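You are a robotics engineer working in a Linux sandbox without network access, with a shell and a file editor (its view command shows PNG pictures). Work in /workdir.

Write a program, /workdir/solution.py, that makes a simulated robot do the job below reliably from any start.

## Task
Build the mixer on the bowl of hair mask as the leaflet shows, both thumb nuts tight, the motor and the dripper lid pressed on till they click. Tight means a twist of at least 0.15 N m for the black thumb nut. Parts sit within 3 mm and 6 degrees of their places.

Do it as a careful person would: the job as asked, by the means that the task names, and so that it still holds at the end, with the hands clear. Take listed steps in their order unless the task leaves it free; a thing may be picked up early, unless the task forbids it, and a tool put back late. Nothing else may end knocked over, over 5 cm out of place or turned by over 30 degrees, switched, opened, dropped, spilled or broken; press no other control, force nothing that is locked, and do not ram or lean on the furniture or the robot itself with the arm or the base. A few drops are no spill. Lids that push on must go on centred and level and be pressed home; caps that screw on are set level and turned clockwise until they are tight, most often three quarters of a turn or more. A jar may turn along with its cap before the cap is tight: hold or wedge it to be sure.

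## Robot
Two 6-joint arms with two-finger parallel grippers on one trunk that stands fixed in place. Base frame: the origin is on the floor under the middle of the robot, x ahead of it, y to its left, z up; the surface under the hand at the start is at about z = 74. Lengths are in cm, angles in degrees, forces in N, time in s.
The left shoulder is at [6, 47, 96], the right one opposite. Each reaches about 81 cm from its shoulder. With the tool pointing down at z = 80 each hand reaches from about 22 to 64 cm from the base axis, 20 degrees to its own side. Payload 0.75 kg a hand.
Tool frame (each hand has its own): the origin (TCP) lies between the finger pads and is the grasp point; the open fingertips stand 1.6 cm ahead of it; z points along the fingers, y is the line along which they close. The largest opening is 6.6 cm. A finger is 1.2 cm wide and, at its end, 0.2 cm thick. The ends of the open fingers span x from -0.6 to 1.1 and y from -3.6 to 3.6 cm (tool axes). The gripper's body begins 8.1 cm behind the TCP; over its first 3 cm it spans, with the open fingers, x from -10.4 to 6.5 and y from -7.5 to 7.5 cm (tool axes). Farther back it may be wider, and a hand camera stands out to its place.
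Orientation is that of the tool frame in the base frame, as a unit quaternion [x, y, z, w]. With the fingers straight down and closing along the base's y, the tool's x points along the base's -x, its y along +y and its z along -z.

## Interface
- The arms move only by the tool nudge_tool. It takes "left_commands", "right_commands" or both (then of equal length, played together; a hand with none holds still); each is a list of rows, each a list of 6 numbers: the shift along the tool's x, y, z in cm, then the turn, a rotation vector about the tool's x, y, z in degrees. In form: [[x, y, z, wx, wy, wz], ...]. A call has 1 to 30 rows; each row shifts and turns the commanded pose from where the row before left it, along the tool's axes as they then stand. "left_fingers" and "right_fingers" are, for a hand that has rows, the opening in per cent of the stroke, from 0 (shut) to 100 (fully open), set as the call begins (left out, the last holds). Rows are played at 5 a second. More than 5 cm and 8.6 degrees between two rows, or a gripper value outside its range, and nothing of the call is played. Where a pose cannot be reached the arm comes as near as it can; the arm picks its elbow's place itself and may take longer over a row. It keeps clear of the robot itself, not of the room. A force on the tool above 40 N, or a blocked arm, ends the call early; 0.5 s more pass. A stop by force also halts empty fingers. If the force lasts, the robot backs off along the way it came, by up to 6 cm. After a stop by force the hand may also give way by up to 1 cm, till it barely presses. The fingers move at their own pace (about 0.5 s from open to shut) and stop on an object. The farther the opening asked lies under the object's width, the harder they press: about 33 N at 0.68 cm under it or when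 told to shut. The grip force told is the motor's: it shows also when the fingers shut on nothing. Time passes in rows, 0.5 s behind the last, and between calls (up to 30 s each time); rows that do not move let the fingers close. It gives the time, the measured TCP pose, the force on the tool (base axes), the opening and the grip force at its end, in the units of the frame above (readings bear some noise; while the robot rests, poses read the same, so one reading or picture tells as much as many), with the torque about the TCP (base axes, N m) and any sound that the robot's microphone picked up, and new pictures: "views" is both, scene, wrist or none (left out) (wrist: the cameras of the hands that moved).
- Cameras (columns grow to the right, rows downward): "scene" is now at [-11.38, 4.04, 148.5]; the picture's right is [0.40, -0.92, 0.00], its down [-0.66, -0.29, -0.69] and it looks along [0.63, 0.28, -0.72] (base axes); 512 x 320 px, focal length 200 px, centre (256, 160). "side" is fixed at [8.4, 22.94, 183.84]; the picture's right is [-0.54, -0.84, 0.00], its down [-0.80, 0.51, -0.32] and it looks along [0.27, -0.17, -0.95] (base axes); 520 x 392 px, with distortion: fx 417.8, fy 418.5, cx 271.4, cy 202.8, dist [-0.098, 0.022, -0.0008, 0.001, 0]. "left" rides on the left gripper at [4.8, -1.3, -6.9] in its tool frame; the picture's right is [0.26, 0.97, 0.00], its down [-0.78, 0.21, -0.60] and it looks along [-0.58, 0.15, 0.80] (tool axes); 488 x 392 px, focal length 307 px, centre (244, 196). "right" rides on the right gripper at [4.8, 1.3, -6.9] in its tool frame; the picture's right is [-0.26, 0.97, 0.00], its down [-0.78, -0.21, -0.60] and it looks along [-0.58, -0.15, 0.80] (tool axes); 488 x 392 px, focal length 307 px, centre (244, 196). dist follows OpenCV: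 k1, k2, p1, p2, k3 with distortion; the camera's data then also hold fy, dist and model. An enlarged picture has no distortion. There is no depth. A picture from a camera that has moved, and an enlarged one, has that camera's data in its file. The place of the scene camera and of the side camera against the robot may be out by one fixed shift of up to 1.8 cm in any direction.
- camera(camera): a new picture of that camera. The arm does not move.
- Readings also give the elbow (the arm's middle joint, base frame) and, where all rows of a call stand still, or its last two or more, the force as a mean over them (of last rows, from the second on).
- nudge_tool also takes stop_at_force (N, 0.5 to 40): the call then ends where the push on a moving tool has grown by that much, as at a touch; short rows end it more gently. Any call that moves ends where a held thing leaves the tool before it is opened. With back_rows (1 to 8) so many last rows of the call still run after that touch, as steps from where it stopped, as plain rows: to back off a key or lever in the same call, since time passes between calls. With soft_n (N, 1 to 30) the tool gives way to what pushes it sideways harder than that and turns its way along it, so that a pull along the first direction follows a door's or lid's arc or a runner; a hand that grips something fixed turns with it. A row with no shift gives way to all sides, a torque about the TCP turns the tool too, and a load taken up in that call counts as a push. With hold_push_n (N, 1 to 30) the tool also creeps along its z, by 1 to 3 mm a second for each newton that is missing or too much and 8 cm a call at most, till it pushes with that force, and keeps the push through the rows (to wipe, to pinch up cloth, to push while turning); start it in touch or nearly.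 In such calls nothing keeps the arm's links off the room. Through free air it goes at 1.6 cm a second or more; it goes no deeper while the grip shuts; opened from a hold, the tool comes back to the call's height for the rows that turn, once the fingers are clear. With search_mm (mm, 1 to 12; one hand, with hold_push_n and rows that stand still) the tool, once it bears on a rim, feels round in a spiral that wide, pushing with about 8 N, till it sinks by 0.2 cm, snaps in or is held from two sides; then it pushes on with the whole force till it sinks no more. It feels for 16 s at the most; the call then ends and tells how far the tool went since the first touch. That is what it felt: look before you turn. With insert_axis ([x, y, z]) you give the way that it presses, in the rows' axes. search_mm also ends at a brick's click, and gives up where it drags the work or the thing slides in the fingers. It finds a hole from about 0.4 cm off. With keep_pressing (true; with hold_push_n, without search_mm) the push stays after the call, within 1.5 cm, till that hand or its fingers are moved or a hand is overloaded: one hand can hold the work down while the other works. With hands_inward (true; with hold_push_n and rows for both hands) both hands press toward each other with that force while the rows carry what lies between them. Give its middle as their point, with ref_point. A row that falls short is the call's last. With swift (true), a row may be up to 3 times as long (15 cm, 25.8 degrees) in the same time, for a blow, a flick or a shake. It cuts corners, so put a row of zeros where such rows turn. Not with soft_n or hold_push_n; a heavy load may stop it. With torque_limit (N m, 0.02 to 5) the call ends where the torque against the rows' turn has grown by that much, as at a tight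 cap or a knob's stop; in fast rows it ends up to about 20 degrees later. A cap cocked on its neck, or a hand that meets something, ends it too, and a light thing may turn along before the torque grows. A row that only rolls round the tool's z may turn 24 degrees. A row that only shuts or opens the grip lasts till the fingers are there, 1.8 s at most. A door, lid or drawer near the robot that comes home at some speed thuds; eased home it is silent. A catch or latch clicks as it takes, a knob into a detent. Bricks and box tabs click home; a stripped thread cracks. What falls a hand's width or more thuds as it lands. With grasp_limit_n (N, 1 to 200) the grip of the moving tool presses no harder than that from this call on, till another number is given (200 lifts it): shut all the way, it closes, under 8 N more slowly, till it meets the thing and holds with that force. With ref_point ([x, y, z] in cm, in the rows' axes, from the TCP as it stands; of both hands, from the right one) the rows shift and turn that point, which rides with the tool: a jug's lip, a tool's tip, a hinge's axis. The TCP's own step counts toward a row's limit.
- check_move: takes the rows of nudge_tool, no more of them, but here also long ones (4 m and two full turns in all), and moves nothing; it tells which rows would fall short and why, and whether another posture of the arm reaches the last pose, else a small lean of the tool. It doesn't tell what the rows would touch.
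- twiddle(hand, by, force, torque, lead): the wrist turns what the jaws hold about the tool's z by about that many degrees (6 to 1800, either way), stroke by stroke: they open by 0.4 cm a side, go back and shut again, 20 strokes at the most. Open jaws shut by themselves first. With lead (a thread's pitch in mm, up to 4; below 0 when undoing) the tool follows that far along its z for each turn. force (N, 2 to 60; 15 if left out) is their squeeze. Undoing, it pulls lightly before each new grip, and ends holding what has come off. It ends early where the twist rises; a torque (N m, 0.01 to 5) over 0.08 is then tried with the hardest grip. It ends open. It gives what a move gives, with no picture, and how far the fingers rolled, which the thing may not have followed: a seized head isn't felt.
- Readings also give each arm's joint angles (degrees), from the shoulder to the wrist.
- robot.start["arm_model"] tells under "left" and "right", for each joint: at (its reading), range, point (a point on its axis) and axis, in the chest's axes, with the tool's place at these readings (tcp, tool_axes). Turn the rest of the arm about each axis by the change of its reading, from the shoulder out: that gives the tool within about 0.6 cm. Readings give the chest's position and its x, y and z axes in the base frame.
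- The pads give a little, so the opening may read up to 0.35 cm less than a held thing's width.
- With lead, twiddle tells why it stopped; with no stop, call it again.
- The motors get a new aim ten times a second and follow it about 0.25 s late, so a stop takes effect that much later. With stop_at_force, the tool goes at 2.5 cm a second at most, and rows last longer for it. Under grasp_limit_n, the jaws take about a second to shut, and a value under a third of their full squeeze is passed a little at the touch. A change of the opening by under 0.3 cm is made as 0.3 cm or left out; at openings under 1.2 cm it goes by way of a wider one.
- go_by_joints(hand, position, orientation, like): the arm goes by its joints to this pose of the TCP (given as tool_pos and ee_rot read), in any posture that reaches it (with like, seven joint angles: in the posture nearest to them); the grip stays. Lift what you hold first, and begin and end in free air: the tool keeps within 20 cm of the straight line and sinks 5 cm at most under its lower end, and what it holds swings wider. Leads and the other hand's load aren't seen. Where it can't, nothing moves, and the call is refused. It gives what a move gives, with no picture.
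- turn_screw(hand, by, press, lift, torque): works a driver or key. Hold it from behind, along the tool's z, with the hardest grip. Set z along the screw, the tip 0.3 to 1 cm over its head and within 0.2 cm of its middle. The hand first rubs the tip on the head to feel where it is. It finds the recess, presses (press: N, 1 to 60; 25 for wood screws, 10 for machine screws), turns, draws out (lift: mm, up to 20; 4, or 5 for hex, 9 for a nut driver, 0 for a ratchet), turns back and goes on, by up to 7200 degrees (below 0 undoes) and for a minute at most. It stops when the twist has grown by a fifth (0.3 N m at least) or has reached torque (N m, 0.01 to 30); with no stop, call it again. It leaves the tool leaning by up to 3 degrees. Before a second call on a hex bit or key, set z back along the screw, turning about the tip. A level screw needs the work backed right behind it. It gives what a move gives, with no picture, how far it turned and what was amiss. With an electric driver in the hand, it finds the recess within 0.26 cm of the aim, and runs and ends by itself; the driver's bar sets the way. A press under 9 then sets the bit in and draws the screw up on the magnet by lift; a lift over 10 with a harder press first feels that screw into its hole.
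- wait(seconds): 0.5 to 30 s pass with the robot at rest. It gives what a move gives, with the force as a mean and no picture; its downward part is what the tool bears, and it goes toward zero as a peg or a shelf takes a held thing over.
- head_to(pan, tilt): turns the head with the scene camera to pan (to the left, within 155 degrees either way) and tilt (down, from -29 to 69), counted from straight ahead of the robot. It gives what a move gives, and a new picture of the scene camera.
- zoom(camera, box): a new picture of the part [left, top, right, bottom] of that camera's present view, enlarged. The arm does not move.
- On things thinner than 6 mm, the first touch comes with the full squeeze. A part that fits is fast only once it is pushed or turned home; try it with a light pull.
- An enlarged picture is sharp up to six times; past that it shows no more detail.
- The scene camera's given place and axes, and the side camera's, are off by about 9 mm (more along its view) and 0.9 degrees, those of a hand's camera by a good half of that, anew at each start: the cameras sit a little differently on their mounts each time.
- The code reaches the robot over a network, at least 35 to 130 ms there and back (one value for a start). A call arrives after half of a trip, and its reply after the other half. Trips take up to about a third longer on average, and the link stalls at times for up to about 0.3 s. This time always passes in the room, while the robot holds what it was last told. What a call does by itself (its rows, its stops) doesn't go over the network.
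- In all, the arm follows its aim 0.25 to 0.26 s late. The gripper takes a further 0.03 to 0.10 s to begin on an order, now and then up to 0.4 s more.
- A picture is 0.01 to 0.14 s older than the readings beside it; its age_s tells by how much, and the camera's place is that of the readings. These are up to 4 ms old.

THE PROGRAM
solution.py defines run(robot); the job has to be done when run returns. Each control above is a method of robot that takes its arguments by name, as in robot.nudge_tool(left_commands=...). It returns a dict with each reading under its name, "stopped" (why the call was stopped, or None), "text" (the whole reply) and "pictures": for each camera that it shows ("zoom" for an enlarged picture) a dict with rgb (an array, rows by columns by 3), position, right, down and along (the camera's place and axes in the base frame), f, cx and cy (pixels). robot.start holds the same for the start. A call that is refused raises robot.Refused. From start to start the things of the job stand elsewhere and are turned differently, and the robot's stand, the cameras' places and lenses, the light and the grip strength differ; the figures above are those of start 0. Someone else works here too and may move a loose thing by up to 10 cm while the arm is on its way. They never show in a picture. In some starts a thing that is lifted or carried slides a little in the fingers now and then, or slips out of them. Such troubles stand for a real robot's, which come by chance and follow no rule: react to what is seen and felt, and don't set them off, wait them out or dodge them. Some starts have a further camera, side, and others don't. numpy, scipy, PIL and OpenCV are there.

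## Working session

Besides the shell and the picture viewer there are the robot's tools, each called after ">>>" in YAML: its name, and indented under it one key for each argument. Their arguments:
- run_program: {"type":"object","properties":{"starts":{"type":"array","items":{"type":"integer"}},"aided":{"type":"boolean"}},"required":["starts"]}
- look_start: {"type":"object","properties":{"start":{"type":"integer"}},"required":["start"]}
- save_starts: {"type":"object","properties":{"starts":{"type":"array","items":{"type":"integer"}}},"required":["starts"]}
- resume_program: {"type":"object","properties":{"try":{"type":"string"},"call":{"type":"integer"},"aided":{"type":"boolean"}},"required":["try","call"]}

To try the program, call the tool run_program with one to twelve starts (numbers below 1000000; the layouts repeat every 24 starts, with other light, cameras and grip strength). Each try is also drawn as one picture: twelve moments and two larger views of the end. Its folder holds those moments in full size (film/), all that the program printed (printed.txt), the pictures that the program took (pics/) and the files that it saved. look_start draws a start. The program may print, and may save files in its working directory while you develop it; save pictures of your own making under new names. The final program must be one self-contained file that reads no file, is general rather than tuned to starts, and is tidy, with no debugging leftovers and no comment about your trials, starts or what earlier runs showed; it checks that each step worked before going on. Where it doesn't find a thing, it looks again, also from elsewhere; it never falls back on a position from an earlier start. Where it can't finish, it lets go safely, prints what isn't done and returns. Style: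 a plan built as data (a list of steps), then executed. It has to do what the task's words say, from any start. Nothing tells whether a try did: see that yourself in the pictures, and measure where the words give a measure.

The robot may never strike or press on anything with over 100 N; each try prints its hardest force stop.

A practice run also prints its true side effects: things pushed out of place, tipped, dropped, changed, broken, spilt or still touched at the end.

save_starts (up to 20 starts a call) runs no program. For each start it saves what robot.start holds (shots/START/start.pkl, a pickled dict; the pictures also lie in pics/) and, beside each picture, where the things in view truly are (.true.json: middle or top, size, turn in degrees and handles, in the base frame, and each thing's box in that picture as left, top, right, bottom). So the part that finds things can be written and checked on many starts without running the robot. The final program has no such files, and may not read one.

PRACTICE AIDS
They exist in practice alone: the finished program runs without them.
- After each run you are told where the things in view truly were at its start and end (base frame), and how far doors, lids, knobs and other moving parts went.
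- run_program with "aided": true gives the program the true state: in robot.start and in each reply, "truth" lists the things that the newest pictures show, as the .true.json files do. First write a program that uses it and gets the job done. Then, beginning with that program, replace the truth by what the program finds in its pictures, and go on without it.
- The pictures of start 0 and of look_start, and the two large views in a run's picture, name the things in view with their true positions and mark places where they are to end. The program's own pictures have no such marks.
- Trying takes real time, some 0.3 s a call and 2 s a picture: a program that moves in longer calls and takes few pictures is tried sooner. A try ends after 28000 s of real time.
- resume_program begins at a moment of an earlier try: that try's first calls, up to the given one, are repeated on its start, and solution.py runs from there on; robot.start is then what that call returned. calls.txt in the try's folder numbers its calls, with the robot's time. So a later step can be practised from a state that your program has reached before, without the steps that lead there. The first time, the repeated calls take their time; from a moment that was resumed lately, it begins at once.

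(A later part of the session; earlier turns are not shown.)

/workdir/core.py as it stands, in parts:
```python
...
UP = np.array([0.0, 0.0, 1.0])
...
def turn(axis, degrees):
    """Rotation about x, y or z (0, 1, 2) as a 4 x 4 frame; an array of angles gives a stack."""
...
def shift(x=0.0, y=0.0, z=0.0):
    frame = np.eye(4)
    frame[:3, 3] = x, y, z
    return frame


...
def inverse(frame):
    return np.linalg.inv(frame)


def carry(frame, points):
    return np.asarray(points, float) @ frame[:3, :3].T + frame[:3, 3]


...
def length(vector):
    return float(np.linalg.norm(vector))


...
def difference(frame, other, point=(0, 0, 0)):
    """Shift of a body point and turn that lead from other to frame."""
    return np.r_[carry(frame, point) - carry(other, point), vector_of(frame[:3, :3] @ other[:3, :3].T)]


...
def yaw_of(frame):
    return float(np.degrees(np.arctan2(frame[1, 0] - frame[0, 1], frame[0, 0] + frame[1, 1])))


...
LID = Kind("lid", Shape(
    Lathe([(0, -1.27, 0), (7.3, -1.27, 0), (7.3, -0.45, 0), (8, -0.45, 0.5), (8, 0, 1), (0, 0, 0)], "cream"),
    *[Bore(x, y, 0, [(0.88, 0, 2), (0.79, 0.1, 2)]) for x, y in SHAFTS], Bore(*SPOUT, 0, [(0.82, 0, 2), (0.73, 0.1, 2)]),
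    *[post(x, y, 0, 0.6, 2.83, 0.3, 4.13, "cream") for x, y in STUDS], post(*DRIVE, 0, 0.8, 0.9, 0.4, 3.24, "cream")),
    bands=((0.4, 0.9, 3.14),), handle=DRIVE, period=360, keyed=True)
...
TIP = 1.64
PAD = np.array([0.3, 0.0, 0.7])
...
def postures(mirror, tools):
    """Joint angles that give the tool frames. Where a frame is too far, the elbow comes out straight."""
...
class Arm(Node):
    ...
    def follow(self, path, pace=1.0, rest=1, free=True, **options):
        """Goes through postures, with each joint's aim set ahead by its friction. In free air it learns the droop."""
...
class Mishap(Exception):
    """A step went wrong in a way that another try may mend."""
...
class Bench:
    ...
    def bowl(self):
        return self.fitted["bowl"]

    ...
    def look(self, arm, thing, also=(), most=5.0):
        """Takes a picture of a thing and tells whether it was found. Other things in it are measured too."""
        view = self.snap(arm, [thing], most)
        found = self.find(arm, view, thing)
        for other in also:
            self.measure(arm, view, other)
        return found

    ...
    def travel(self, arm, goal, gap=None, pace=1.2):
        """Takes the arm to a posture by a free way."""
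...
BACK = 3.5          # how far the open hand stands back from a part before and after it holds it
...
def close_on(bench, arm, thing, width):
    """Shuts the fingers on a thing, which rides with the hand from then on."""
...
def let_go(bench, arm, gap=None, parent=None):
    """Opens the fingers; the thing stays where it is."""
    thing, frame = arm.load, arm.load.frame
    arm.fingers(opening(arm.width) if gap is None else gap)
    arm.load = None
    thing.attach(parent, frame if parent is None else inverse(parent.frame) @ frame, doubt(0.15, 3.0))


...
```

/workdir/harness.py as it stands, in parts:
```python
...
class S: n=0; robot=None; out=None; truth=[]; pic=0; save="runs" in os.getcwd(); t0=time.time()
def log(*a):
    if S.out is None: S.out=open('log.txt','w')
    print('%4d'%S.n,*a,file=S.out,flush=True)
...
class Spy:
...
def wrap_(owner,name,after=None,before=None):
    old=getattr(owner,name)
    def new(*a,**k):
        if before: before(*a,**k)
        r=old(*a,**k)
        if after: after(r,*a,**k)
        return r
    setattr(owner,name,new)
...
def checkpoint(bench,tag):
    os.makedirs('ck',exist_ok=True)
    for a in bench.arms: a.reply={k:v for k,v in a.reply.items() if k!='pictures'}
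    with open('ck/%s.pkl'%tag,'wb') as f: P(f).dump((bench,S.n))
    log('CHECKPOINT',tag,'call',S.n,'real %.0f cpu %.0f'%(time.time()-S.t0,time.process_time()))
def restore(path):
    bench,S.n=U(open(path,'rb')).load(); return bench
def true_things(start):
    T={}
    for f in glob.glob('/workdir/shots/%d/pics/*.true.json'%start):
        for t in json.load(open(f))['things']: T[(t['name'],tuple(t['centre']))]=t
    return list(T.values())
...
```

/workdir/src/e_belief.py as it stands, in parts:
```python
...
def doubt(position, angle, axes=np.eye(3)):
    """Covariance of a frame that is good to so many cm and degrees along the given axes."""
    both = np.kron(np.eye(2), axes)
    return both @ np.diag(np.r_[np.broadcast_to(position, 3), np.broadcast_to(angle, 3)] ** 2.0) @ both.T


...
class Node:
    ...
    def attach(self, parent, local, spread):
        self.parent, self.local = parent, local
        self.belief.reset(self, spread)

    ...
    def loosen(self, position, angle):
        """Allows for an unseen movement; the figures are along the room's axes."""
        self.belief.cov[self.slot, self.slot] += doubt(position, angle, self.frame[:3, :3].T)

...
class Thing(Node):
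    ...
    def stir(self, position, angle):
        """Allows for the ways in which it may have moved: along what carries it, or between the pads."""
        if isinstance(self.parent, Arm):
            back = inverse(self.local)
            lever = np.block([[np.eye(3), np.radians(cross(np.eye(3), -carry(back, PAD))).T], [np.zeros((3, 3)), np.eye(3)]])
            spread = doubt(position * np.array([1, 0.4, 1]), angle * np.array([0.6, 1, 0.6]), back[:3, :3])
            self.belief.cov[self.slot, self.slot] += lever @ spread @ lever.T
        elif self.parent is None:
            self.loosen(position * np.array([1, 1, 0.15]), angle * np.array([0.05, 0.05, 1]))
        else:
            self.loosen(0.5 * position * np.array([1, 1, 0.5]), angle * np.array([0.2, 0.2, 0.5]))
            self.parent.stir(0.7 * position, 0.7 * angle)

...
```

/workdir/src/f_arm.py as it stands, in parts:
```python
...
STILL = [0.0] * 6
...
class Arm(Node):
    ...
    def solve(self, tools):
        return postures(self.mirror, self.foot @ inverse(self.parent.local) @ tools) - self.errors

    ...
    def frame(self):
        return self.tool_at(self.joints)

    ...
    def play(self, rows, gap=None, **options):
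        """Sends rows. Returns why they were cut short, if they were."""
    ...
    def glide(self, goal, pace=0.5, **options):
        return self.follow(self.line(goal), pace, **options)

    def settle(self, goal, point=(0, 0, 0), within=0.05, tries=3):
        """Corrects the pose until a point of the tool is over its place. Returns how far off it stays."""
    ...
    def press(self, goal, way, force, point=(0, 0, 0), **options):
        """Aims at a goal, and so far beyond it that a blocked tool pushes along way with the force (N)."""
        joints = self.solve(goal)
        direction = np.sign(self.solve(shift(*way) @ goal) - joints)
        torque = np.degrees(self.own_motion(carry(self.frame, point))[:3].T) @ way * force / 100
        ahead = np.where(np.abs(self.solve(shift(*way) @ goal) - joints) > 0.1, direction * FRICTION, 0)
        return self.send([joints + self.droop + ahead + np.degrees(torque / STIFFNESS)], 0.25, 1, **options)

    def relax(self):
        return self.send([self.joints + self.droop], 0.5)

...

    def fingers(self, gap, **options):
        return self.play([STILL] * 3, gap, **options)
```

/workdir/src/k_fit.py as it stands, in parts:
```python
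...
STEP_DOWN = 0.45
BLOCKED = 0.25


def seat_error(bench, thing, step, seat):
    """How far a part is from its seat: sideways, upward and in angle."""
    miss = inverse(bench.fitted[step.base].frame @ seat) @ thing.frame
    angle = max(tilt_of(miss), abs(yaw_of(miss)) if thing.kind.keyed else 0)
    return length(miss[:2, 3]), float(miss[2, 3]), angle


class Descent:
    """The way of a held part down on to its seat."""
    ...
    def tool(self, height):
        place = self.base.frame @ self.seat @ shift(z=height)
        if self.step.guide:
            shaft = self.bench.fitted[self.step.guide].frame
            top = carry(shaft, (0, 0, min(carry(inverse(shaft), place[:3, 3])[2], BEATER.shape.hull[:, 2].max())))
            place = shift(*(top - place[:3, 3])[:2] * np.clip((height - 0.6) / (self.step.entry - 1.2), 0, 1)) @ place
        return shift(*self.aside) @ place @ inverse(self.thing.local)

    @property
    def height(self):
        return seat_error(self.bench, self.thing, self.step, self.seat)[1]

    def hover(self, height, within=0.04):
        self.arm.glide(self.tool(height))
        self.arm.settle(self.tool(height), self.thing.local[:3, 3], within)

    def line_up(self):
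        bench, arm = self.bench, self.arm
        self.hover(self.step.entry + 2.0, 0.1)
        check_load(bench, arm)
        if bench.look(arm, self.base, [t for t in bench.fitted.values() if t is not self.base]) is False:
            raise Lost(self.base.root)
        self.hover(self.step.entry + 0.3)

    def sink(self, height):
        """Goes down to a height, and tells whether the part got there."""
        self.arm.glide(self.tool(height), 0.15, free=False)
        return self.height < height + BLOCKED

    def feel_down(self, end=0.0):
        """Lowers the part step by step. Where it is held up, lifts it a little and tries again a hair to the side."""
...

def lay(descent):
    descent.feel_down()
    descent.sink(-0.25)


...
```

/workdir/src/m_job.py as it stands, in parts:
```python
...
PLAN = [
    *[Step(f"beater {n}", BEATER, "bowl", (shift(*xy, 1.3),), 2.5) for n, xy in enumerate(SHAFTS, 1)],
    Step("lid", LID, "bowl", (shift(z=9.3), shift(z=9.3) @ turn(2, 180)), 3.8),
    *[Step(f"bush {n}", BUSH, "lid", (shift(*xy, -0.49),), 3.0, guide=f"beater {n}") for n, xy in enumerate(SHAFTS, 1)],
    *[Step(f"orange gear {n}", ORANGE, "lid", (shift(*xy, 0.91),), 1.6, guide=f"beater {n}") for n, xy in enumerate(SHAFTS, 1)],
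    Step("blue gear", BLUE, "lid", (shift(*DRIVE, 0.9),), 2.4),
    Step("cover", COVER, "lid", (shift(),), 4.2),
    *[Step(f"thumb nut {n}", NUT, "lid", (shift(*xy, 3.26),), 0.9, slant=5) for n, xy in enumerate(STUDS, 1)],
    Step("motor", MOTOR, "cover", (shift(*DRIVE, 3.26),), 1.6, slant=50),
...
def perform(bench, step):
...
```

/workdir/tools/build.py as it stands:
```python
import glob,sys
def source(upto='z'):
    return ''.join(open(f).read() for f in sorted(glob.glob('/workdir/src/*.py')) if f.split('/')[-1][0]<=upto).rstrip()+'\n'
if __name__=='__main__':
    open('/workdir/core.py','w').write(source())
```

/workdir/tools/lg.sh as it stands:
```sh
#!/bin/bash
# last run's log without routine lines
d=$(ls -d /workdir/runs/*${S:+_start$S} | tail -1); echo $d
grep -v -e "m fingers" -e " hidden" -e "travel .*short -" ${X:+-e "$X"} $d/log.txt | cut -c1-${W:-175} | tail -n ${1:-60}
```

```bash
cd /workdir; W=600 tools/lg.sh 150
```

```text
/workdir/runs/032_start0
 550 q 157.3 lag 0.67 F 5 T 0.02 [76.0, -99.0, 108.0] 32.0
 551 q 154.1 lag 0.51 F 6 T 0.01 [76.0, -99.0, 105.0] 29.0
 552 q 151.0 lag 0.39 F 5 T 0.02 [76.0, -99.0, 102.0] 26.0
 553 q 148.4 lag 0.79 F 5 T 0.01 [76.0, -99.0, 100.0] 24.0
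 554 q 145.3 lag 0.70 F 6 T 0.08 [76.0, -99.0, 96.0] 20.0
 555 q 142.2 lag 0.63 F 5 T 0.08 [76.0, -99.0, 93.0] 17.0
 556 q 139.4 lag 0.83 F 5 T 0.06 [76.0, -99.0, 91.0] 15.0
 557 q 136.5 lag 0.95 F 5 T 0.13 [76.0, -99.0, 88.0] 12.0
 558 q 133.8 lag 1.26 F 6 T 0.13 [76.0, -99.0, 85.0] 9.0
 559 q 131.0 lag 1.38 F 5 T 0.15 [76.0, -99.0, 82.0] 6.0
 560 q 128.5 lag 1.88 F 1 T 0.27 [76.0, -99.0, 80.0] 4.0
 561 q 125.7 lag 2.11 F 2 T 0.29 [75.0, -99.0, 78.0] 3.0
 562 q 122.8 lag 2.19 F 1 T 0.33 [75.0, -99.0, 76.0] 1.0
 563 q 119.6 lag 2.05 F 4 T 0.37 [75.0, -99.0, 73.0] -2.0
 564 q 116.9 lag 2.32 F 3 T 0.42 [74.0, -99.0, 71.0] -3.0
 565 q 114.3 lag 2.73 F 4 T 0.44 [74.0, -99.0, 69.0] -5.0
 566 q 111.5 lag 2.94 F 3 T 0.44 [74.0, -99.0, 66.0] -8.0
 567 q 108.4 lag 2.77 F 2 T 0.47 [74.0, -99.0, 64.0] -10.0
 568 q 105.7 lag 3.09 F 5 T 0.46 [74.0, -99.0, 62.0] -12.0
 569   moved mixer bowl [46.7, 18.9, 78.4] -99.0 -> [46.4, 18.7, 78.4] -102.0
 569 q 101.8 lag 2.23 F 3 T 0.32 [71.0, -102.0, 59.0] -12.0
 570   moved mixer bowl [46.4, 18.7, 78.4] -102.0 -> [46.1, 18.6, 78.4] -105.0
 570 q 99.2 lag 2.57 F 6 T 0.35 [69.0, -105.0, 56.0] -13.0
 571 PRESS 10 [5.2, -3.3, 14.4]
 572 q 99.2 lag 2.02 F 13 T 0.31 [69.0, -105.0, 56.0] -13.0
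 573 q 98.3 lag 3.20 F 12 T 0.39 [69.0, -105.0, 55.0] -14.0
 574 q 96.7 lag 3.55 F 15 T 0.51 [68.0, -105.0, 54.0] -14.0
 575 q 94.1 lag 2.96 F 17 T 0.51 [68.0, -105.0, 54.0] -14.0
 576 q 91.6 lag 2.44 F 13 T 0.40 [68.0, -105.0, 53.0] -15.0
 577 q 90.1 lag 2.99 F 16 T 0.47 [68.0, -105.0, 53.0] -15.0
 578 q 87.3 lag 2.18 F 12 T 0.34 [68.0, -105.0, 52.0] -16.0
 579 q 85.0 lag 1.80 F 13 T 0.33 [68.0, -105.0, 52.0] -16.0
 580 q 82.8 lag 1.62 F 16 T 0.31 [68.0, -105.0, 51.0] -17.0
 581 q 80.5 lag 1.34 F 14 T 0.23 [68.0, -105.0, 51.0] -17.0
 582 q 78.6 lag 1.47 F 14 T 0.30 [68.0, -105.0, 51.0] -17.0
 583 q 76.7 lag 1.52 F 14 T 0.27 [68.0, -105.0, 51.0] -17.0
 584 q 75.1 lag 1.91 F 15 T 0.29 [68.0, -105.0, 51.0] -17.0
 585 q 73.2 lag 2.10 F 15 T 0.32 [68.0, -106.0, 51.0] -17.0
 586 PRESS 20 [8.3, -3.9, 25.8]
 587 q 72.9 lag 1.68 F 26 T 0.23 [68.0, -106.0, 50.0] -18.0
 588 q 71.1 lag 1.84 F 25 T 0.28 [68.0, -106.0, 50.0] -18.0
 589 q 69.0 lag 1.77 F 23 T 0.28 [68.0, -106.0, 50.0] -18.0
 590 q 67.3 lag 2.08 F 24 T 0.30 [68.0, -106.0, 50.0] -18.0
 591 q 64.1 lag 0.81 F 24 T 0.14 [68.0, -106.0, 50.0] -18.0
 592 q 62.5 lag 1.21 F 22 T 0.21 [68.0, -106.0, 50.0] -18.0
 593 q 59.7 lag 0.45 F 20 T 0.09 [68.0, -106.0, 49.0] -19.0
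 594 q 57.9 lag 0.65 F 26 T 0.06 [68.0, -106.0, 49.0] -19.0
 595 q 56.3 lag 1.03 F 21 T 0.07 [68.0, -106.0, 49.0] -19.0
 596 q 53.5 lag 0.21 F 22 T 0.13 [68.0, -106.0, 49.0] -19.0
 597 q 52.4 lag 1.11 F 24 T 0.14 [68.0, -106.0, 49.0] -19.0
 598 q 50.6 lag 1.38 F 23 T 0.22 [68.0, -106.0, 49.0] -19.0
 599 q 49.4 lag 2.16 F 21 T 0.27 [68.0, -106.0, 49.0] -19.0
 600 q 46.8 lag 1.51 F 26 T 0.24 [68.0, -106.0, 49.0] -19.0
 601 RELAX
 602 q 48.6 lag -0.15 F -0 T -0.05 [69.0, -106.0, 51.0] -18.0
 603 q 50.2 lag -0.53 F -1 T -0.08 [71.0, -106.0, 52.0] -19.0
 604 q 52.1 lag -0.69 F 0 T -0.06 [73.0, -106.0, 54.0] -19.0
 605 q 53.9 lag -0.80 F 0 T -0.20 [73.0, -106.0, 56.0] -17.0
 606 q 55.5 lag -1.26 F -1 T -0.25 [74.0, -106.0, 57.0] -17.0
 607 q 57.4 lag -1.40 F 0 T -0.21 [74.0, -106.0, 59.0] -15.0
 608 q 59.7 lag -1.10 F 1 T -0.20 [74.0, -106.0, 61.0] -13.0
 609 q 61.9 lag -0.89 F 1 T -0.09 [75.0, -106.0, 63.0] -12.0
 610 q 64.0 lag -0.70 F 0 T -0.14 [75.0, -106.0, 65.0] -10.0
 611 q 65.8 lag -0.94 F -0 T -0.16 [75.0, -106.0, 67.0] -8.0
 612 q 68.6 lag -0.16 F -0 T -0.13 [76.0, -106.0, 70.0] -6.0
 613 q 69.7 lag -1.03 F 1 T -0.15 [76.0, -106.0, 71.0] -5.0
```

```bash
cd /workdir; python3 - <<'E'
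from harness import *
for s in range(20):
    T=true_things(s); b=[t for t in T if t['name']=='mixer bowl'][0]
    F=shift(*b['centre'][:2])@turn(2,b['yaw'])
    dl=[length(carry(F,(x,0,0))[:2]-(6,47)) for x in (5.5,-5.5)]; dr=[length(carry(F,(x,0,0))[:2]-(6,-47)) for x in (5.5,-5.5)]
    L=[t for t in T if t['name']=='leaflet']; B=[t for t in T if t['name']=='parts board']
    print(s,b['centre'][:2],b['yaw'],'L',np.round(dl,1),'R',np.round(dr),'leaf',[(l['centre'][:2],l['yaw']) for l in L[:1]],'boards',[(t['centre'][:2],t['yaw']) for t in B])
for z in (88.7,):
    for d in (54,56,57,58,59):
        print(d,postures(-1,shift(6+d,47,z)@turn(1,180)))
E
```

```text
0 [46.6, 19.0] -99.0 L [51.9 47.2] R [72. 83.] leaf [] boards [([46.5, -11.7], -92.0)]
1 [38.7, 21.0] -114.0 L [43.5 40.8] R [70. 81.] leaf [] boards []
2 [42.6, 12.9] -102.0 L [53.1 47.4] R [65. 75.] leaf [] boards []
3 [55.6, 5.3] 150.0 L [59.4 70.2] R [71. 74.] leaf [] boards []
4 [49.3, 14.9] 76.0 L [52.  56.2] R [81. 70.] leaf [] boards []
5 [42.7, 22.6] 66.0 L [43.5 45.3] R [84. 73.] leaf [] boards []
6 [42.4, 24.7] 56.0 L [43.3 42.8] R [86. 75.] leaf [] boards []
7 [49.4, 17.8] 67.0 L [51.5 53.6] R [83. 73.] leaf [] boards []
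8 [56.7, 18.2] 8.0 L [62.8 54.1] R [87. 79.] leaf [] boards []
9 [53.5, 12.5] -173.0 L [54.8 62.8] R [72. 80.] leaf [] boards []
10 [49.0, 19.0] -17.0 L [56.6 46.1] R [80. 77.] leaf [] boards []
11 [38.8, 7.2] 87.0 L [47.7 55.8] R [68. 59.] leaf [] boards []
12 [52.4, 17.6] 1.0 L [59.6 50.4] R [83. 76.] leaf [] boards []
13 [48.6, 20.9] -28.0 L [55.5 44.5] R [81. 80.] leaf [] boards []
14 [42.9, 15.8] -176.0 L [44.5 52.4] R [70. 76.] leaf [] boards []
15 [52.9, 23.9] 163.0 L [46.9 57.7] R [84. 87.] leaf [] boards []
16 [43.4, 21.4] -119.0 L [46.2 45.1] R [72. 83.] leaf [] boards []
17 [39.9, 20.2] -129.0 L [43.5 43.6] R [70. 81.] leaf [] boards []
18 [50.0, 20.2] 59.0 L [51.8 51.8] R [86. 75.] leaf [] boards []
19 [46.4, 17.8] 130.0 L [44.5 55.2] R [78. 75.] leaf [] boards []
54 [-0.   41.98 58.76 -0.   79.26 -0.  ]
56 [-0.   47.48 48.55 -0.   83.97 -0.  ]
57 [-0.   50.81 42.26 -0.   86.93 -0.  ]
58 [-0.   54.94 34.34 -0.   90.72 -0.  ]
59 [-0.   61.46 21.57 -0.   96.97 -0.  ]
```

```bash
cd /workdir; python3 - <<'E'
p='src/f_arm.py'; s=open(p).read()
s=s.replace('''    def relax(self):''','''    def roll(self, degrees, step=24.0, rest=0, **options):
        """Turns the hand about its own axis, clockwise for positive degrees."""
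        count = int(np.ceil(abs(degrees) / step))
        stopped = self.play([STILL] * ("gap" in options) + [[0, 0, 0, 0, 0, degrees / count]] * count + [STILL] * rest, **options)
        self.aim = self.joints if stopped else self.aim + np.r_[0, 0, 0, 0, 0, self.mirror * degrees]
        self.adrift = self.adrift or bool(stopped)
        return stopped

    @property
    def rolled(self):
        return self.mirror * self.joints[5]

    def relax(self):''')
s=s.replace('''    def fingers(self, gap''','''    @property
    def twist(self):
        """The torque against a clockwise turn of a hand that points down."""
        return self.reply[self.side + "_ft_torque"][2]

    def fingers(self, gap''')
open(p,'w').write(s)
p='src/k_fit.py'; s=open(p).read()
i=s.index("def lay(descent)")
s=s[:i].rstrip('\n')+'''

    def release(self):
        self.arm.glide(self.tool(self.height), 0.2, free=False)
        let_go(self.bench, self.arm, parent=self.base)
        self.arm.glide(self.arm.frame @ shift(z=-BACK), 0.4, free=False)


def lay(descent):
    descent.line_up()
    descent.feel_down()
    descent.sink(-0.25)
    descent.release()


def tighten(arm):
    """Turns on in small steps while the twist grows. Gives the greatest twist."""
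    twists = []
    while arm.rolled < SWING + 8:
        arm.roll(3.0, 1.5, 2)
        twists.append(arm.twist)
        if twists[-1] > WELL_TIGHT or (len(twists) > 4 and max(twists[-4:]) < max(twists[:-4]) + 0.04):
            break
    return max(twists, default=0.0)


def screw(descent):
    """Runs a nut down its stud stroke by stroke, and turns it tight."""
    bench, arm, nut = descent.bench, descent.arm, descent.thing
    descent.seat = descent.seat @ turn(2, SWING + arm.rolled)
    arm.roll(-SWING - arm.rolled)
    descent.line_up()
    descent.hover(descent.step.entry)
    depth, twist = nut.local[2, 3], 0.0
    for _ in range(14):
        height = descent.height
        stud = carry(square_lid(bench) @ descent.seat, (0, 0, height))
        arm.press(shift(*stud - carry(arm.frame, (0, 0, depth))) @ arm.frame, -UP, 7, (0, 0, depth))
        while twist < TIGHT and arm.rolled < SWING - 5:
            if arm.roll(SWING - arm.rolled, 24 if height > 0.33 else 7, torque_limit=0.1):
                twist = tighten(arm)
        let_go(bench, arm, parent=descent.base)
        if twist >= TIGHT:
            arm.glide(arm.frame @ shift(z=-BACK), 0.4, free=False)
            return
        arm.roll(-SWING - arm.rolled)
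        if not bench.look(arm, nut) or seat_error(bench, nut, descent.step, descent.seat)[0] > 0.4:
            break
        arm.settle(shift(*nut.frame[:3, 3] - carry(arm.frame, (0, 0, depth))) @ arm.frame, (0, 0, depth), 0.08, 2)
        close_on(bench, arm, nut, arm.width)
    raise Mishap("the thumb nut does not get tight")


def square_lid(bench):
    """Where the lid is when it sits squarely on the bowl."""
    seat = inverse(bench.bowl.frame) @ bench.fitted["lid"].frame
    return bench.bowl.frame @ shift(z=seat[2, 3]) @ turn(2, 180 * round(yaw_of(seat) / 180))


def fit(bench, arm, step, seat):
    thing, descent = arm.load, Descent(bench, arm, step, seat)
    bench.travel(arm, arm.solve(descent.tool(step.entry + 2)))
    step.finish(descent)
    bench.look(arm, descent.base)
    bench.look(arm, thing)
'''
s=s.replace('''BLOCKED = 0.25
''','''BLOCKED = 0.25
SWING = 158.0       # how far the hand rolls to either side in a stroke
TIGHT = 0.25        # readings of the twist, which hold some friction too
WELL_TIGHT = 0.36
''')
open(p,'w').write(s)
p='src/m_job.py'; s=open(p).read()
s=s.replace("0.9, slant=5)","0.9, screw, 5)")
open(p,'w').write(s)
p='src/e_belief.py'; s=open(p).read()
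s=s.replace('''            self.parent.stir(0.7 * position, 0.7 * angle)''','''            share = 0.7 if self.parent.parent or position > 0.5 else 0.1
            self.parent.stir(share * position, share * angle)''')
open(p,'w').write(s)
E
python3 tools/build.py; cat >> harness.py <<'E'
def tr(*names): return [(t['name'][-5:],t['centre'],t['yaw'],t['tilt']) for t in S.truth if t['name'] in names and t['centre'][2]>78]
wrap_(Arm,'roll',lambda r,arm,d,*a,**k: log('  roll %.0f at %.0f T %.2f F %.0f'%(d,arm.rolled,arm.twist,arm.push),*tr('bowl lid','black thumb nut')) if d>0 else 0)
wrap_(Arm,'press',lambda r,arm,goal,way,force,*a,**k: log('  press',force,'F',arm.reply[arm.side+'_force'],'at',difference(arm.frame,goal)))
E
cat > solution.py <<'E'
import sys; sys.path.insert(0,'/workdir')
from exp0 import *
def probe(d):
    d.line_up()
    for h in np.arange(d.step.entry,-1.2,-0.2):
        d.sink(h)
        if d.height>h+0.75 or 'click' in d.arm.heard: break
    checkpoint(d.bench,d.step.name+' down')
    d.release()
def run(robot):
    robot=Spy(robot); b=restore('/workdir/runs/028_start0/ck/nut hover.pkl'); a=b.left; th=a.load
    fit(b,a,PLAN[9],b.dev[0]); b.fitted[PLAN[9].name]=th; checkpoint(b,'nut 1')
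    perform(b,PLAN[10]); checkpoint(b,'nut 2')
    PLAN[11].finish=PLAN[13].finish=probe
    for step in PLAN[11:]:
        perform(b,step); checkpoint(b,step.name)
E
```

```text
(no output)
```

>>> resume_program:
  try: "028_start0"
  call: 469
  aided: true

```text
start 0: the program crashed; ended at 964 s after 152 calls; force stops 0; side effects: none; picture: runs/033_start0/film.png
truly, at the start (base frame, cm): mixer bowl middle [46.6, 19.0, 78.4], turned -99.0 degrees; wire beater middle [34.2, 56.9, 80.0], turned -25.0 degrees; orange gear middle [33.9, -25.6, 75.4], turned 122.0 degrees; wire beater middle [35.0, 37.4, 80.0], turned -135.0 degrees; grey bush middle [41.6, 59.8, 75.5], turned -95.0 degrees; orange gear middle [57.9, -23.8, 75.6], turned 105.0 degrees; bowl lid middle [50.5, 39.7, 77.5], turned 78.0 degrees; blue gear middle [37.4, -6.7, 76.1], turned 91.0 degrees; gear cover middle [45.4, -6.2, 77.2], turned -92.0 degrees; oil dripper middle [57.8, 2.2, 77.1], turned 139.0 degrees; red drip pin middle [57.3, -18.1, 78.7], turned -92.0 degrees; black thumb nut middle [55.7, -14.8, 75.8], turned -109.0 degrees; black thumb nut middle [37.0, -1.3, 75.8], turned -4.0 degrees; cordless motor middle [47.2, -23.2, 77.0], turned 74.0 degrees; dripper lid middle [60.6, -12.1, 75.5], turned -97.0 degrees; parts board middle [46.5, -11.7, 77.3], turned -92.0 degrees
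truly, at the end (base frame, cm): mixer bowl middle [46.6, 18.5, 78.4], turned -91.0 degrees; bowl lid middle [46.6, 18.4, 84.7], turned 88.0 degrees; blue gear middle [42.9, 19.7, 85.5], turned 140.0 degrees; gear cover middle [45.0, 18.4, 85.8], turned 88.0 degrees; oil dripper middle [57.8, 2.2, 77.1], turned 139.0 degrees; red drip pin middle [57.3, -18.1, 78.7], turned -92.0 degrees; black thumb nut middle [46.0, 12.9, 88.0], turned -170.0 degrees; black thumb nut middle [46.4, 23.9, 87.6], turned -87.0 degrees; cordless motor middle [48.1, -21.5, 77.0], turned 64.0 degrees; dripper lid middle [60.6, -12.1, 75.5], turned -97.0 degrees; parts board middle [46.5, -11.7, 77.3], turned -92.0 degrees; leaflet middle [76.8, 19.3, 87.3], turned -83.0 degrees; parts board middle [44.6, 50.5, 75.4], turned -91.0 degrees
Traceback (most recent call last):
  File "solution.py", line 13, in run
    perform(b,PLAN[10]); checkpoint(b,'nut 2')
    ~~~~~~~^^^^^^^^^^^^
  File "/workdir/core.py", line 1723, in perform
    fit(bench, arm, step, seat)
    ~~~^^^^^^^^^^^^^^^^^^^^^^^^
  File "/workdir/harness.py", line 50, in new
    r=old(*a,**k)
  File "/workdir/core.py", line 1666, in fit
    step.finish(descent)
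    ~~~~~~~~~~~^^^^^^^^^
  File "/workdir/core.py", line 1653, in screw
    close_on(bench, arm, nut, arm.width)
    ~~~~~~~~^^^^^^^^^^^^^^^^^^^^^^^^^^^^
  File "/workdir/core.py", line 1415, in close_on
    raise Mishap(f"the fingers did not get the {thing.kind.name}")
core.Mishap: the fingers did not get the thumb nut
```

```bash
cd /workdir; W=150 tools/lg.sh 450 | grep -v -e "fingers" -e "  m [lr] " -e settle -e "press 7" -e "roll 31[0-9] at 15"
```

```text
/workdir/runs/033_start0
 533    ! nudge_tool stopped in row 15 (left hand): the torque grew by the amount asked; the commanded pose is now the measured one []
 533   roll 315 at 145 T -0.01 F 2 ('l lid', [46.9, 18.9, 84.7], 82.0, 0) ('b nut', [47.3, 24.4, 87.7], -76.0, 0)
 534   roll 3 at 147 T 0.14 F 0 ('l lid', [46.8, 19.0, 84.7], 80.0, 0) ('b nut', [47.3, 24.5, 87.7], -78.0, 0)
 535   roll 3 at 150 T 0.19 F -0 ('l lid', [46.7, 19.0, 84.8], 80.0, 0) ('b nut', [47.3, 24.5, 87.7], -81.0, 0)
 536   roll 3 at 152 T 0.26 F 1 ('l lid', [46.7, 18.9, 84.8], 80.0, 1) ('b nut', [47.3, 24.5, 87.7], -83.0, 1)
 537   roll 3 at 155 T 0.30 F -0 ('l lid', [46.7, 18.9, 84.8], 79.0, 1) ('b nut', [47.3, 24.5, 87.7], -86.0, 1)
 538   roll 3 at 158 T 0.29 F 1 ('l lid', [46.7, 18.9, 84.9], 79.0, 1) ('b nut', [47.4, 24.5, 87.7], -89.0, 1)
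 539   roll 3 at 161 T 0.32 F 1 ('l lid', [46.7, 18.9, 84.9], 79.0, 1) ('b nut', [47.4, 24.5, 87.7], -92.0, 1)
 540   roll 3 at 164 T 0.31 F 1 ('l lid', [46.7, 18.9, 84.9], 79.0, 1) ('b nut', [47.4, 24.5, 87.7], -95.0, 1)
 541   roll 3 at 167 T 0.30 F -1 ('l lid', [46.7, 18.9, 84.9], 78.0, 2) ('b nut', [47.4, 24.5, 87.7], -98.0, 2)
 545 CHECKPOINT nut 1 call 545 real 726 cpu 2
 548   m FAIL l lid score 0.26 seen 183 step [-0.09  0.1  -0.08  0.06  0.44 -0.58] chi 6 true [ 0.16 -0.09  0.08] tilt 0.6/0
 548   m FAIL l cover score 0.22 seen 270 step [-0.18  0.15 -0.06  0.12  0.02 -0.58] chi 36 true [ 0.42 -0.29  0.01] tilt 3.0/1
 553 PICK right thumb nut pitch -30 w 2.18 at [ 55.82 -14.75  75.81]
 563 STAGE right [37.5 -0.5 74.8]
 576 PICK left thumb nut pitch 0 w 2.18 at [37.52 -0.22 75.79]
 584 FIT left thumb nut 2 pitch 1
 592   m FAIL l cover score 0.23 seen 165 step [-0.09  0.08  0.05 -1.06 -1.17  0.24] chi 30 true [ 0.36 -0.24  0.11] tilt 2.3/1
 605   moved mixer bowl [46.7, 18.9, 78.4] -99.0 -> [46.5, 18.6, 78.4] -95.0
 615   moved mixer bowl [46.5, 18.6, 78.4] -95.0 -> [46.3, 18.6, 78.7] -94.0
 616   m FAIL l thumb nut score 0.17 seen 126 step [ 0.33  0.09 -0.22 -5.84 -9.04  0.32] chi 23 true [ 0.47 -0.57 -0.86] tilt 3.7/3
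 616   m FAIL l thumb nut score 0.18 seen 125 step [ 0.36  0.05 -0.17 -6.16 -9.54  0.8 ] chi 17 true [ 0.47 -0.57 -0.86] tilt 3.7/3
 619   moved mixer bowl [46.3, 18.6, 78.7] -94.0 -> [46.1, 18.5, 78.5] -96.0
 620   moved mixer bowl [46.1, 18.5, 78.5] -96.0 -> [46.6, 18.8, 78.9] -91.0
 621   moved mixer bowl [46.6, 18.8, 78.9] -91.0 -> [46.6, 18.5, 78.4] -91.0
```

```bash
cd /workdir; grep -E "^ *(52[3-9]|53[0-3]|54[2-8]|59[2-9]|6[0-2][0-9]) " runs/033_start0/log.txt | cut -c1-150 | grep -v -e hidden -e "m fingers"; grep -E "^(46[89]|47[0-9]|53[0-9]) " runs/033_start0/calls.txt | tr '\n' ';'
```

```text
 524   roll 316 at 157 T 0.02 F 11 ('l lid', [47.0, 18.8, 84.7], 83.0, 0) ('b nut', [47.3, 24.3, 87.7], 124.0, 0)
 525   fingers left 3.2 -> 3.22 0.0
 527   m l thumb nut score 0.61 seen 257 step [-0.67  0.01  0.4  -3.93 -0.08  0.87] chi 23 true [ 0.04 -0.03  0.02] tilt 0.7/0
 529   settle [-0.05 -0.03 -0.21  0.12  0.05  0.27]
 530   fingers left 0 -> 2.07 33.1
 531   press 7 F [-17.1, 8.8, 9.4] at [-0.44  0.   -0.13  0.4   0.57  0.08]
 533    ! nudge_tool stopped in row 15 (left hand): the torque grew by the amount asked; the commanded pose is now the measured one []
 533   roll 315 at 145 T -0.01 F 2 ('l lid', [46.9, 18.9, 84.7], 82.0, 0) ('b nut', [47.3, 24.4, 87.7], -76.0, 0)
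 542   fingers left 3.2 -> 3.22 0.1
 545   m l thumb nut score 0.58 seen 228 step [-0.12 -0.18  0.31 -4.04  0.36  0.24] chi 7 true [ 0.03  0.07 -0.03] tilt 0.7/0
 545 CHECKPOINT nut 1 call 545 real 726 cpu 2
 546  travel left [  38.   19.   77.  -11.   73. -137.] short -0.4
 548   m FAIL l lid score 0.26 seen 183 step [-0.09  0.1  -0.08  0.06  0.44 -0.58] chi 6 true [ 0.16 -0.09  0.08] tilt 0.6/0
 548   m l lid score 0.37 seen 191 step [ 0.02 -0.1  -0.05  2.71  2.54 -5.47] chi 21 true [ 0.18 -0.19  0.07] tilt 3.8/0
 548   m FAIL l cover score 0.22 seen 270 step [-0.18  0.15 -0.06  0.12  0.02 -0.58] chi 36 true [ 0.42 -0.29  0.01] tilt 3.0/1
 548   m l thumb nut score 0.60 seen 164 step [-0.55  0.29 -0.09 -1.5  -0.82 -1.21] chi 54 true [0.09 0.09 0.01] tilt 0.6/0
 548  travel left [-20. -15. 100.   0.  85. -90.] short -0.5
 592   m l lid score 0.38 seen 140 step [-0.03  0.09  0.06 -0.43  0.23 -0.19] chi 7 true [ 0.13 -0.16  0.17] tilt 3.3/0
 592   m FAIL l cover score 0.23 seen 165 step [-0.09  0.08  0.05 -1.06 -1.17  0.24] chi 30 true [ 0.36 -0.24  0.11] tilt 2.3/1
 594   settle [ 0.   -0.02  0.05 -0.01  0.1   0.11]
 595   settle [ 0.03 -0.02  0.01 -0.13 -0.09  0.03]
 596   press 7 F [-11.1, 8.7, 7.7] at [-0.4  -0.07 -0.2  -0.   -0.   -0.  ]
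 597   roll 315 at 158 T 0.05 F 7 ('l lid', [46.8, 18.6, 84.7], 81.0, 0) ('b nut', [45.6, 13.2, 88.2], 111.0, 0) ('b nut', [47.3, 24.1, 87.7], -94.0, 
 598   fingers left 3.2 -> 3.15 0.0
 600   m l thumb nut score 0.60 seen 249 step [ 0.02 -0.13  0.16 -3.62 -2.93 -0.02] chi 4 true [ 0.    0.05 -0.07] tilt 0.5/0
 602   settle [ 0.17  0.02  0.19 -0.29 -0.28 -0.06]
 603   fingers left 0 -> 2.07 33.1
 604   press 7 F [8.2, -8.3, 13.9] at [-0.16 -0.18 -0.04 -0.02 -0.26  0.06]
 605   moved mixer bowl [46.7, 18.9, 78.4] -99.0 -> [46.5, 18.6, 78.4] -95.0
 605   roll 316 at 158 T 0.01 F 12 ('l lid', [46.6, 18.6, 84.7], 84.0, 0) ('b nut', [45.6, 13.2, 88.1], 146.0, 0) ('b nut', [46.8, 24.2, 87.6], -91.0,
 606   fingers left 3.2 -> 3.26 0.0
 608   m l thumb nut score 0.62 seen 251 step [-0.12 -0.11  0.26 -3.82  1.65 -0.21] chi 6 true [-0.    0.02 -0.08] tilt 0.3/0
 610   settle [ 0.02 -0.12  0.33 -0.04 -0.08 -0.18]
 611   fingers left 0 -> 2.07 33.2
 612   press 7 F [6.4, -6.8, 16.1] at [-0.27 -0.39  0.06 -0.12 -0.2  -0.1 ]
 613   roll 316 at 158 T -0.01 F 6 ('l lid', [46.3, 18.6, 84.7], 85.0, 0) ('b nut', [45.5, 13.2, 88.0], -174.0, 0) ('b nut', [46.4, 24.1, 87.6], -90.0
 614   fingers left 3.2 -> 3.18 0.1
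 615   moved mixer bowl [46.5, 18.6, 78.4] -95.0 -> [46.3, 18.6, 78.7] -94.0
 616   m FAIL l thumb nut score 0.17 seen 126 step [ 0.33  0.09 -0.22 -5.84 -9.04  0.32] chi 23 true [ 0.47 -0.57 -0.86] tilt 3.7/3
 616   m FAIL l thumb nut score 0.18 seen 125 step [ 0.36  0.05 -0.17 -6.16 -9.54  0.8 ] chi 17 true [ 0.47 -0.57 -0.86] tilt 3.7/3
 616   m l thumb nut score 0.60 seen 203 step [-0.46  0.56  0.84 -5.7   1.14 -3.03] chi 5 true [ 0.02  0.04 -0.07] tilt 2.6/3
 618   settle [-0.7  -1.29  0.43 -0.72 -0.37 -1.82]
 619   moved mixer bowl [46.3, 18.6, 78.7] -94.0 -> [46.1, 18.5, 78.5] -96.0
 619   fingers left 0 -> 0.0 23.5
 620   moved mixer bowl [46.1, 18.5, 78.5] -96.0 -> [46.6, 18.8, 78.9] -91.0
 620   fingers left 3.2 -> 3.18 0.1
 621   moved mixer bowl [46.6, 18.8, 78.9] -91.0 -> [46.6, 18.5, 78.4] -91.0
468 697.4 s nudge_tool;469 698.4 s nudge_tool;470 699.5 s nudge_tool;471 701.3 s nudge_tool;472 702.2 s nudge_tool;473 702.3 s zoom;474 702.4 s zoom;475 703.8 s nudge_tool;476 704.7 s nudge_tool;477 705.7 s nudge_tool;478 706.6 s nudge_tool;479 707.6 s nudge_tool;530 812.1 s nudge_tool;531 813.7 s nudge_tool;532 825.5 s nudge_tool;533 829.3 s nudge_tool;534 830.7 s nudge_tool;535 832.0 s nudge_tool;536 833.4 s nudge_tool;537 834.8 s nudge_tool;538 836.1 s nudge_tool;539 837.5 s nudge_tool;
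```

```bash
cd /workdir; grep -E "^ *(47[0-9]|48[0-9]|49[0-9]|50[0-9]|51[0-9]) " runs/033_start0/log.txt | cut -c1-140 | grep -v -e hidden -e "fingers" -e settle
```

```text
 473   m l thumb nut score 0.51 seen 230 step [ 0.01 -0.01  0.02 -0.08 -0.01 -0.  ] chi 0 true [ 0.09  0.   -0.01] tilt 0.5/0
 474   m l cover score 0.49 seen 169 step [-0.07 -0.08 -0.01  0.16 -0.27 -0.63] chi 6 true [ 0.12  0.04 -0.05] tilt 1.5/1
 483   press 7 F [-8.6, 5.2, 9.3] at [-0.05  0.11 -0.2   0.05  0.1   0.01]
 484   roll 315 at 157 T 0.08 F 8 ('l lid', [46.9, 18.9, 84.7], 82.0, 0) ('b nut', [47.3, 24.4, 88.1], -124.0, 0)
 487   m l thumb nut score 0.58 seen 239 step [-0.03 -0.12 -0.01 -0.69 -0.35  0.  ] chi 1 true [ 0.08 -0.02  0.05] tilt 0.6/0
 490   press 7 F [-8.1, 5.2, 12.3] at [ 0.05  0.03 -0.02 -0.1  -0.21  0.06]
 491   roll 316 at 157 T -0.02 F 10 ('l lid', [46.9, 18.9, 84.7], 82.0, 0) ('b nut', [47.3, 24.4, 88.0], -82.0, 0)
 494   m l thumb nut score 0.58 seen 245 step [-0.14 -0.15  0.07 -1.29  0.2   0.14] chi 2 true [0.08 0.05 0.04] tilt 0.7/0
 497   press 7 F [-6.1, 3.4, 11.6] at [-0.02 -0.02 -0.04 -0.05 -0.1   0.  ]
 498   roll 316 at 158 T 0.03 F 10 ('l lid', [46.9, 18.9, 84.7], 82.0, 0) ('b nut', [47.3, 24.4, 88.0], -30.0, 0)
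 501   m l thumb nut score 0.53 seen 247 step [-0.16 -0.18  0.26 -2.82  0.55  0.21] chi 6 true [ 0.03  0.03 -0.07] tilt 0.3/0
 505   press 7 F [-6.8, 3.7, 11.6] at [-0.1   0.03 -0.04  0.    0.    0.1 ]
 506   roll 315 at 157 T 0.04 F 7 ('l lid', [47.0, 18.8, 84.7], 83.0, 0) ('b nut', [47.3, 24.3, 87.9], 10.0, 0)
 509   m l thumb nut score 0.53 seen 250 step [-0.26 -0.16  0.26 -2.99  0.27  0.35] chi 7 true [ 0.03  0.03 -0.07] tilt 0.3/0
 513   press 7 F [-11.3, 7.1, 7.8] at [-0.17 -0.   -0.2   0.05  0.1   0.15]
 515   roll 316 at 158 T -0.01 F 5 ('l lid', [46.8, 18.8, 84.7], 81.0, 0) ('b nut', [47.2, 24.3, 87.8], 64.0, 0)
 518   m l thumb nut score 0.51 seen 251 step [-0.06 -0.18  0.31 -3.7   0.13  0.09] chi 6 true [-0.03  0.03 -0.06] tilt 0.4/0
```

```bash
cd /workdir; python3 - <<'E'
p='src/k_fit.py'; s=open(p).read()
i=s.index("def tighten(arm)"); j=s.index("def fit(")
s=s[:i]+'''def tighten(arm):
    """Bears down and turns on in small steps while the twist grows. Gives the greatest twist."""
    twists = [0.0]
    while arm.rolled < SWING + 10 and twists[-1] < WELL_TIGHT and (len(twists) < 6 or max(twists[-4:]) > max(twists[:-4]) + 0.04):
        arm.play([[0, 0, float(np.clip((11 - arm.push) / 35, -0.1, 0.2)), 0, 0, 0], [0, 0, 0, 0, 0, 3], STILL, STILL])
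        twists.append(arm.twist)
    arm.aim = arm.joints
    return max(twists)


def screw(descent):
    """Runs a nut down its stud stroke by stroke, and turns it tight."""
    bench, arm, nut = descent.bench, descent.arm, descent.thing
    descent.seat = descent.seat @ turn(2, SWING + arm.rolled)
    arm.roll(-SWING - arm.rolled)
    descent.line_up()
    descent.hover(descent.step.entry)
    height, twist, tool = THREAD, 0.0, descent.tool(THREAD)
    regrip = shift(z=NUT_DEPTH - nut.local[2, 3]) @ descent.tool(0)
    nut.attach(descent.base, descent.seat, doubt((0.1, 0.1, 0.4), 2.0))
    arm.load = None
    for _ in range(12):
        arm.press(tool, -UP, 7, PAD)
        while twist < TIGHT and arm.rolled < SWING - 5:
            if arm.roll(SWING - arm.rolled, 24 if height > 0.3 else 7, torque_limit=0.1):
                twist = tighten(arm)
        height = max(height - PITCH * 2 * SWING / 360, 0)
        tool = shift(z=height) @ regrip
        arm.follow([np.r_[arm.solve(tool)[:5], arm.joints[5]]], 0.3, 2, False, gap=3.6)
        if twist >= TIGHT:
            break
        arm.roll(-SWING - arm.rolled)
        arm.settle(tool, PAD, 0.08, 2)
        arm.fingers(0)
        if abs(arm.gap - arm.grasp) > 0.3:
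            break
    arm.fingers(3.6)
    arm.glide(arm.frame @ shift(z=-BACK), 0.4, free=False)
    if twist < TIGHT:
        raise Mishap("the thumb nut does not get tight")


'''+s[j:]
s=s.replace('''SWING = 158.0 ''','''THREAD = 0.72       # how far above its seat a nut takes the thread
PITCH = 0.1
NUT_DEPTH = TIP + 0.85
SWING = 156.0 ''')
open(p,'w').write(s)
p='src/e_belief.py'; s=open(p).read()
i=s.index("            self.loosen(0.5 * position"); j=s.index("    @property\n    def root")
s=s[:i]+'''            play = 1.0 if self.kind is LID else 0.3
            self.loosen(min(position, 0.3) * np.array([play, play, 0.2]), min(angle, 4.0) * np.array([0.1, 0.1, 0.5]))
            self.parent.stir(*(position, angle) if self.parent.parent or position > 0.5 else (0.1 * position, 0.03 * angle))

'''+s[j:]
open(p,'w').write(s)
E
python3 tools/build.py; cat >> harness.py <<'E'
_t=core.tighten
def _tighten(arm):
    old=arm.play
    def play(*a,**k): r=old(*a,**k); log('   tighten at %.0f T %.2f F %.0f'%(arm.rolled,arm.twist,arm.push),*tr('bowl lid')); return r
    arm.play=play
    try: return _t(arm)
    finally: del arm.play
core.tighten=_tighten
E
sed -i 's/print(.%4d.%S.n,\*a/print("%4d"%S.n,*a/' harness.py
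```

```text
(no output)
```

>>> resume_program:
  try: "028_start0"
  call: 469
  aided: true

```text
start 0: the program crashed; ended at 1303 s after 362 calls; force stops 0; side effects: none; picture: runs/034_start0/film.png
truly, at the start (base frame, cm): mixer bowl middle [46.6, 19.0, 78.4], turned -99.0 degrees; wire beater middle [34.2, 56.9, 80.0], turned -25.0 degrees; orange gear middle [33.9, -25.6, 75.4], turned 122.0 degrees; wire beater middle [35.0, 37.4, 80.0], turned -135.0 degrees; grey bush middle [41.6, 59.8, 75.5], turned -95.0 degrees; orange gear middle [57.9, -23.8, 75.6], turned 105.0 degrees; bowl lid middle [50.5, 39.7, 77.5], turned 78.0 degrees; blue gear middle [37.4, -6.7, 76.1], turned 91.0 degrees; gear cover middle [45.4, -6.2, 77.2], turned -92.0 degrees; oil dripper middle [57.8, 2.2, 77.1], turned 139.0 degrees; red drip pin middle [57.3, -18.1, 78.7], turned -92.0 degrees; black thumb nut middle [55.7, -14.8, 75.8], turned -109.0 degrees; black thumb nut middle [37.0, -1.3, 75.8], turned -4.0 degrees; cordless motor middle [47.2, -23.2, 77.0], turned 74.0 degrees; dripper lid middle [60.6, -12.1, 75.5], turned -97.0 degrees; parts board middle [46.5, -11.7, 77.3], turned -92.0 degrees
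truly, at the end (base frame, cm): mixer bowl middle [46.7, 18.9, 78.4], turned -99.0 degrees; wire beater middle [46.2, 16.7, 80.5], turned -159.0 degrees; bowl lid middle [46.8, 18.8, 84.7], turned 73.0 degrees; blue gear middle [43.5, 21.0, 85.5], turned 125.0 degrees; gear cover middle [45.2, 19.2, 85.8], turned 73.0 degrees; oil dripper middle [52.0, 17.2, 85.2], turned 147.0 degrees; red drip pin middle [55.7, -7.4, 75.5], turned -54.0 degrees; black thumb nut middle [44.8, 13.6, 87.6], turned 51.0 degrees; black thumb nut middle [48.0, 24.1, 87.6], turned 156.0 degrees; cordless motor middle [43.6, 20.9, 91.7], turned 105.0 degrees; dripper lid middle [52.1, 17.1, 88.7], turned -2.0 degrees; parts board middle [45.7, -5.5, 77.3], turned -80.0 degrees; leaflet middle [76.8, 19.3, 87.3], turned -83.0 degrees; parts board middle [44.6, 50.5, 75.4], turned -91.0 degrees
Traceback (most recent call last):
  File "solution.py", line 16, in run
    perform(b,step); checkpoint(b,step.name)
    ~~~~~~~^^^^^^^^
  File "/workdir/core.py", line 1724, in perform
    fit(bench, arm, step, seat)
    ~~~^^^^^^^^^^^^^^^^^^^^^^^^
  File "/workdir/harness.py", line 50, in new
    r=old(*a,**k)
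  File "/workdir/core.py", line 1666, in fit
    bench.travel(arm, arm.solve(descent.tool(step.entry + 2)))
    ~~~~~~~~~~~~^^^^^^^^^^^^^^^^^^^^^^^^^^^^^^^^^^^^^^^^^^^^^^
  File "/workdir/core.py", line 1225, in travel
    raise Mishap(f"the {arm.side} arm was stopped on its way")
core.Mishap: the right arm was stopped on its way
```

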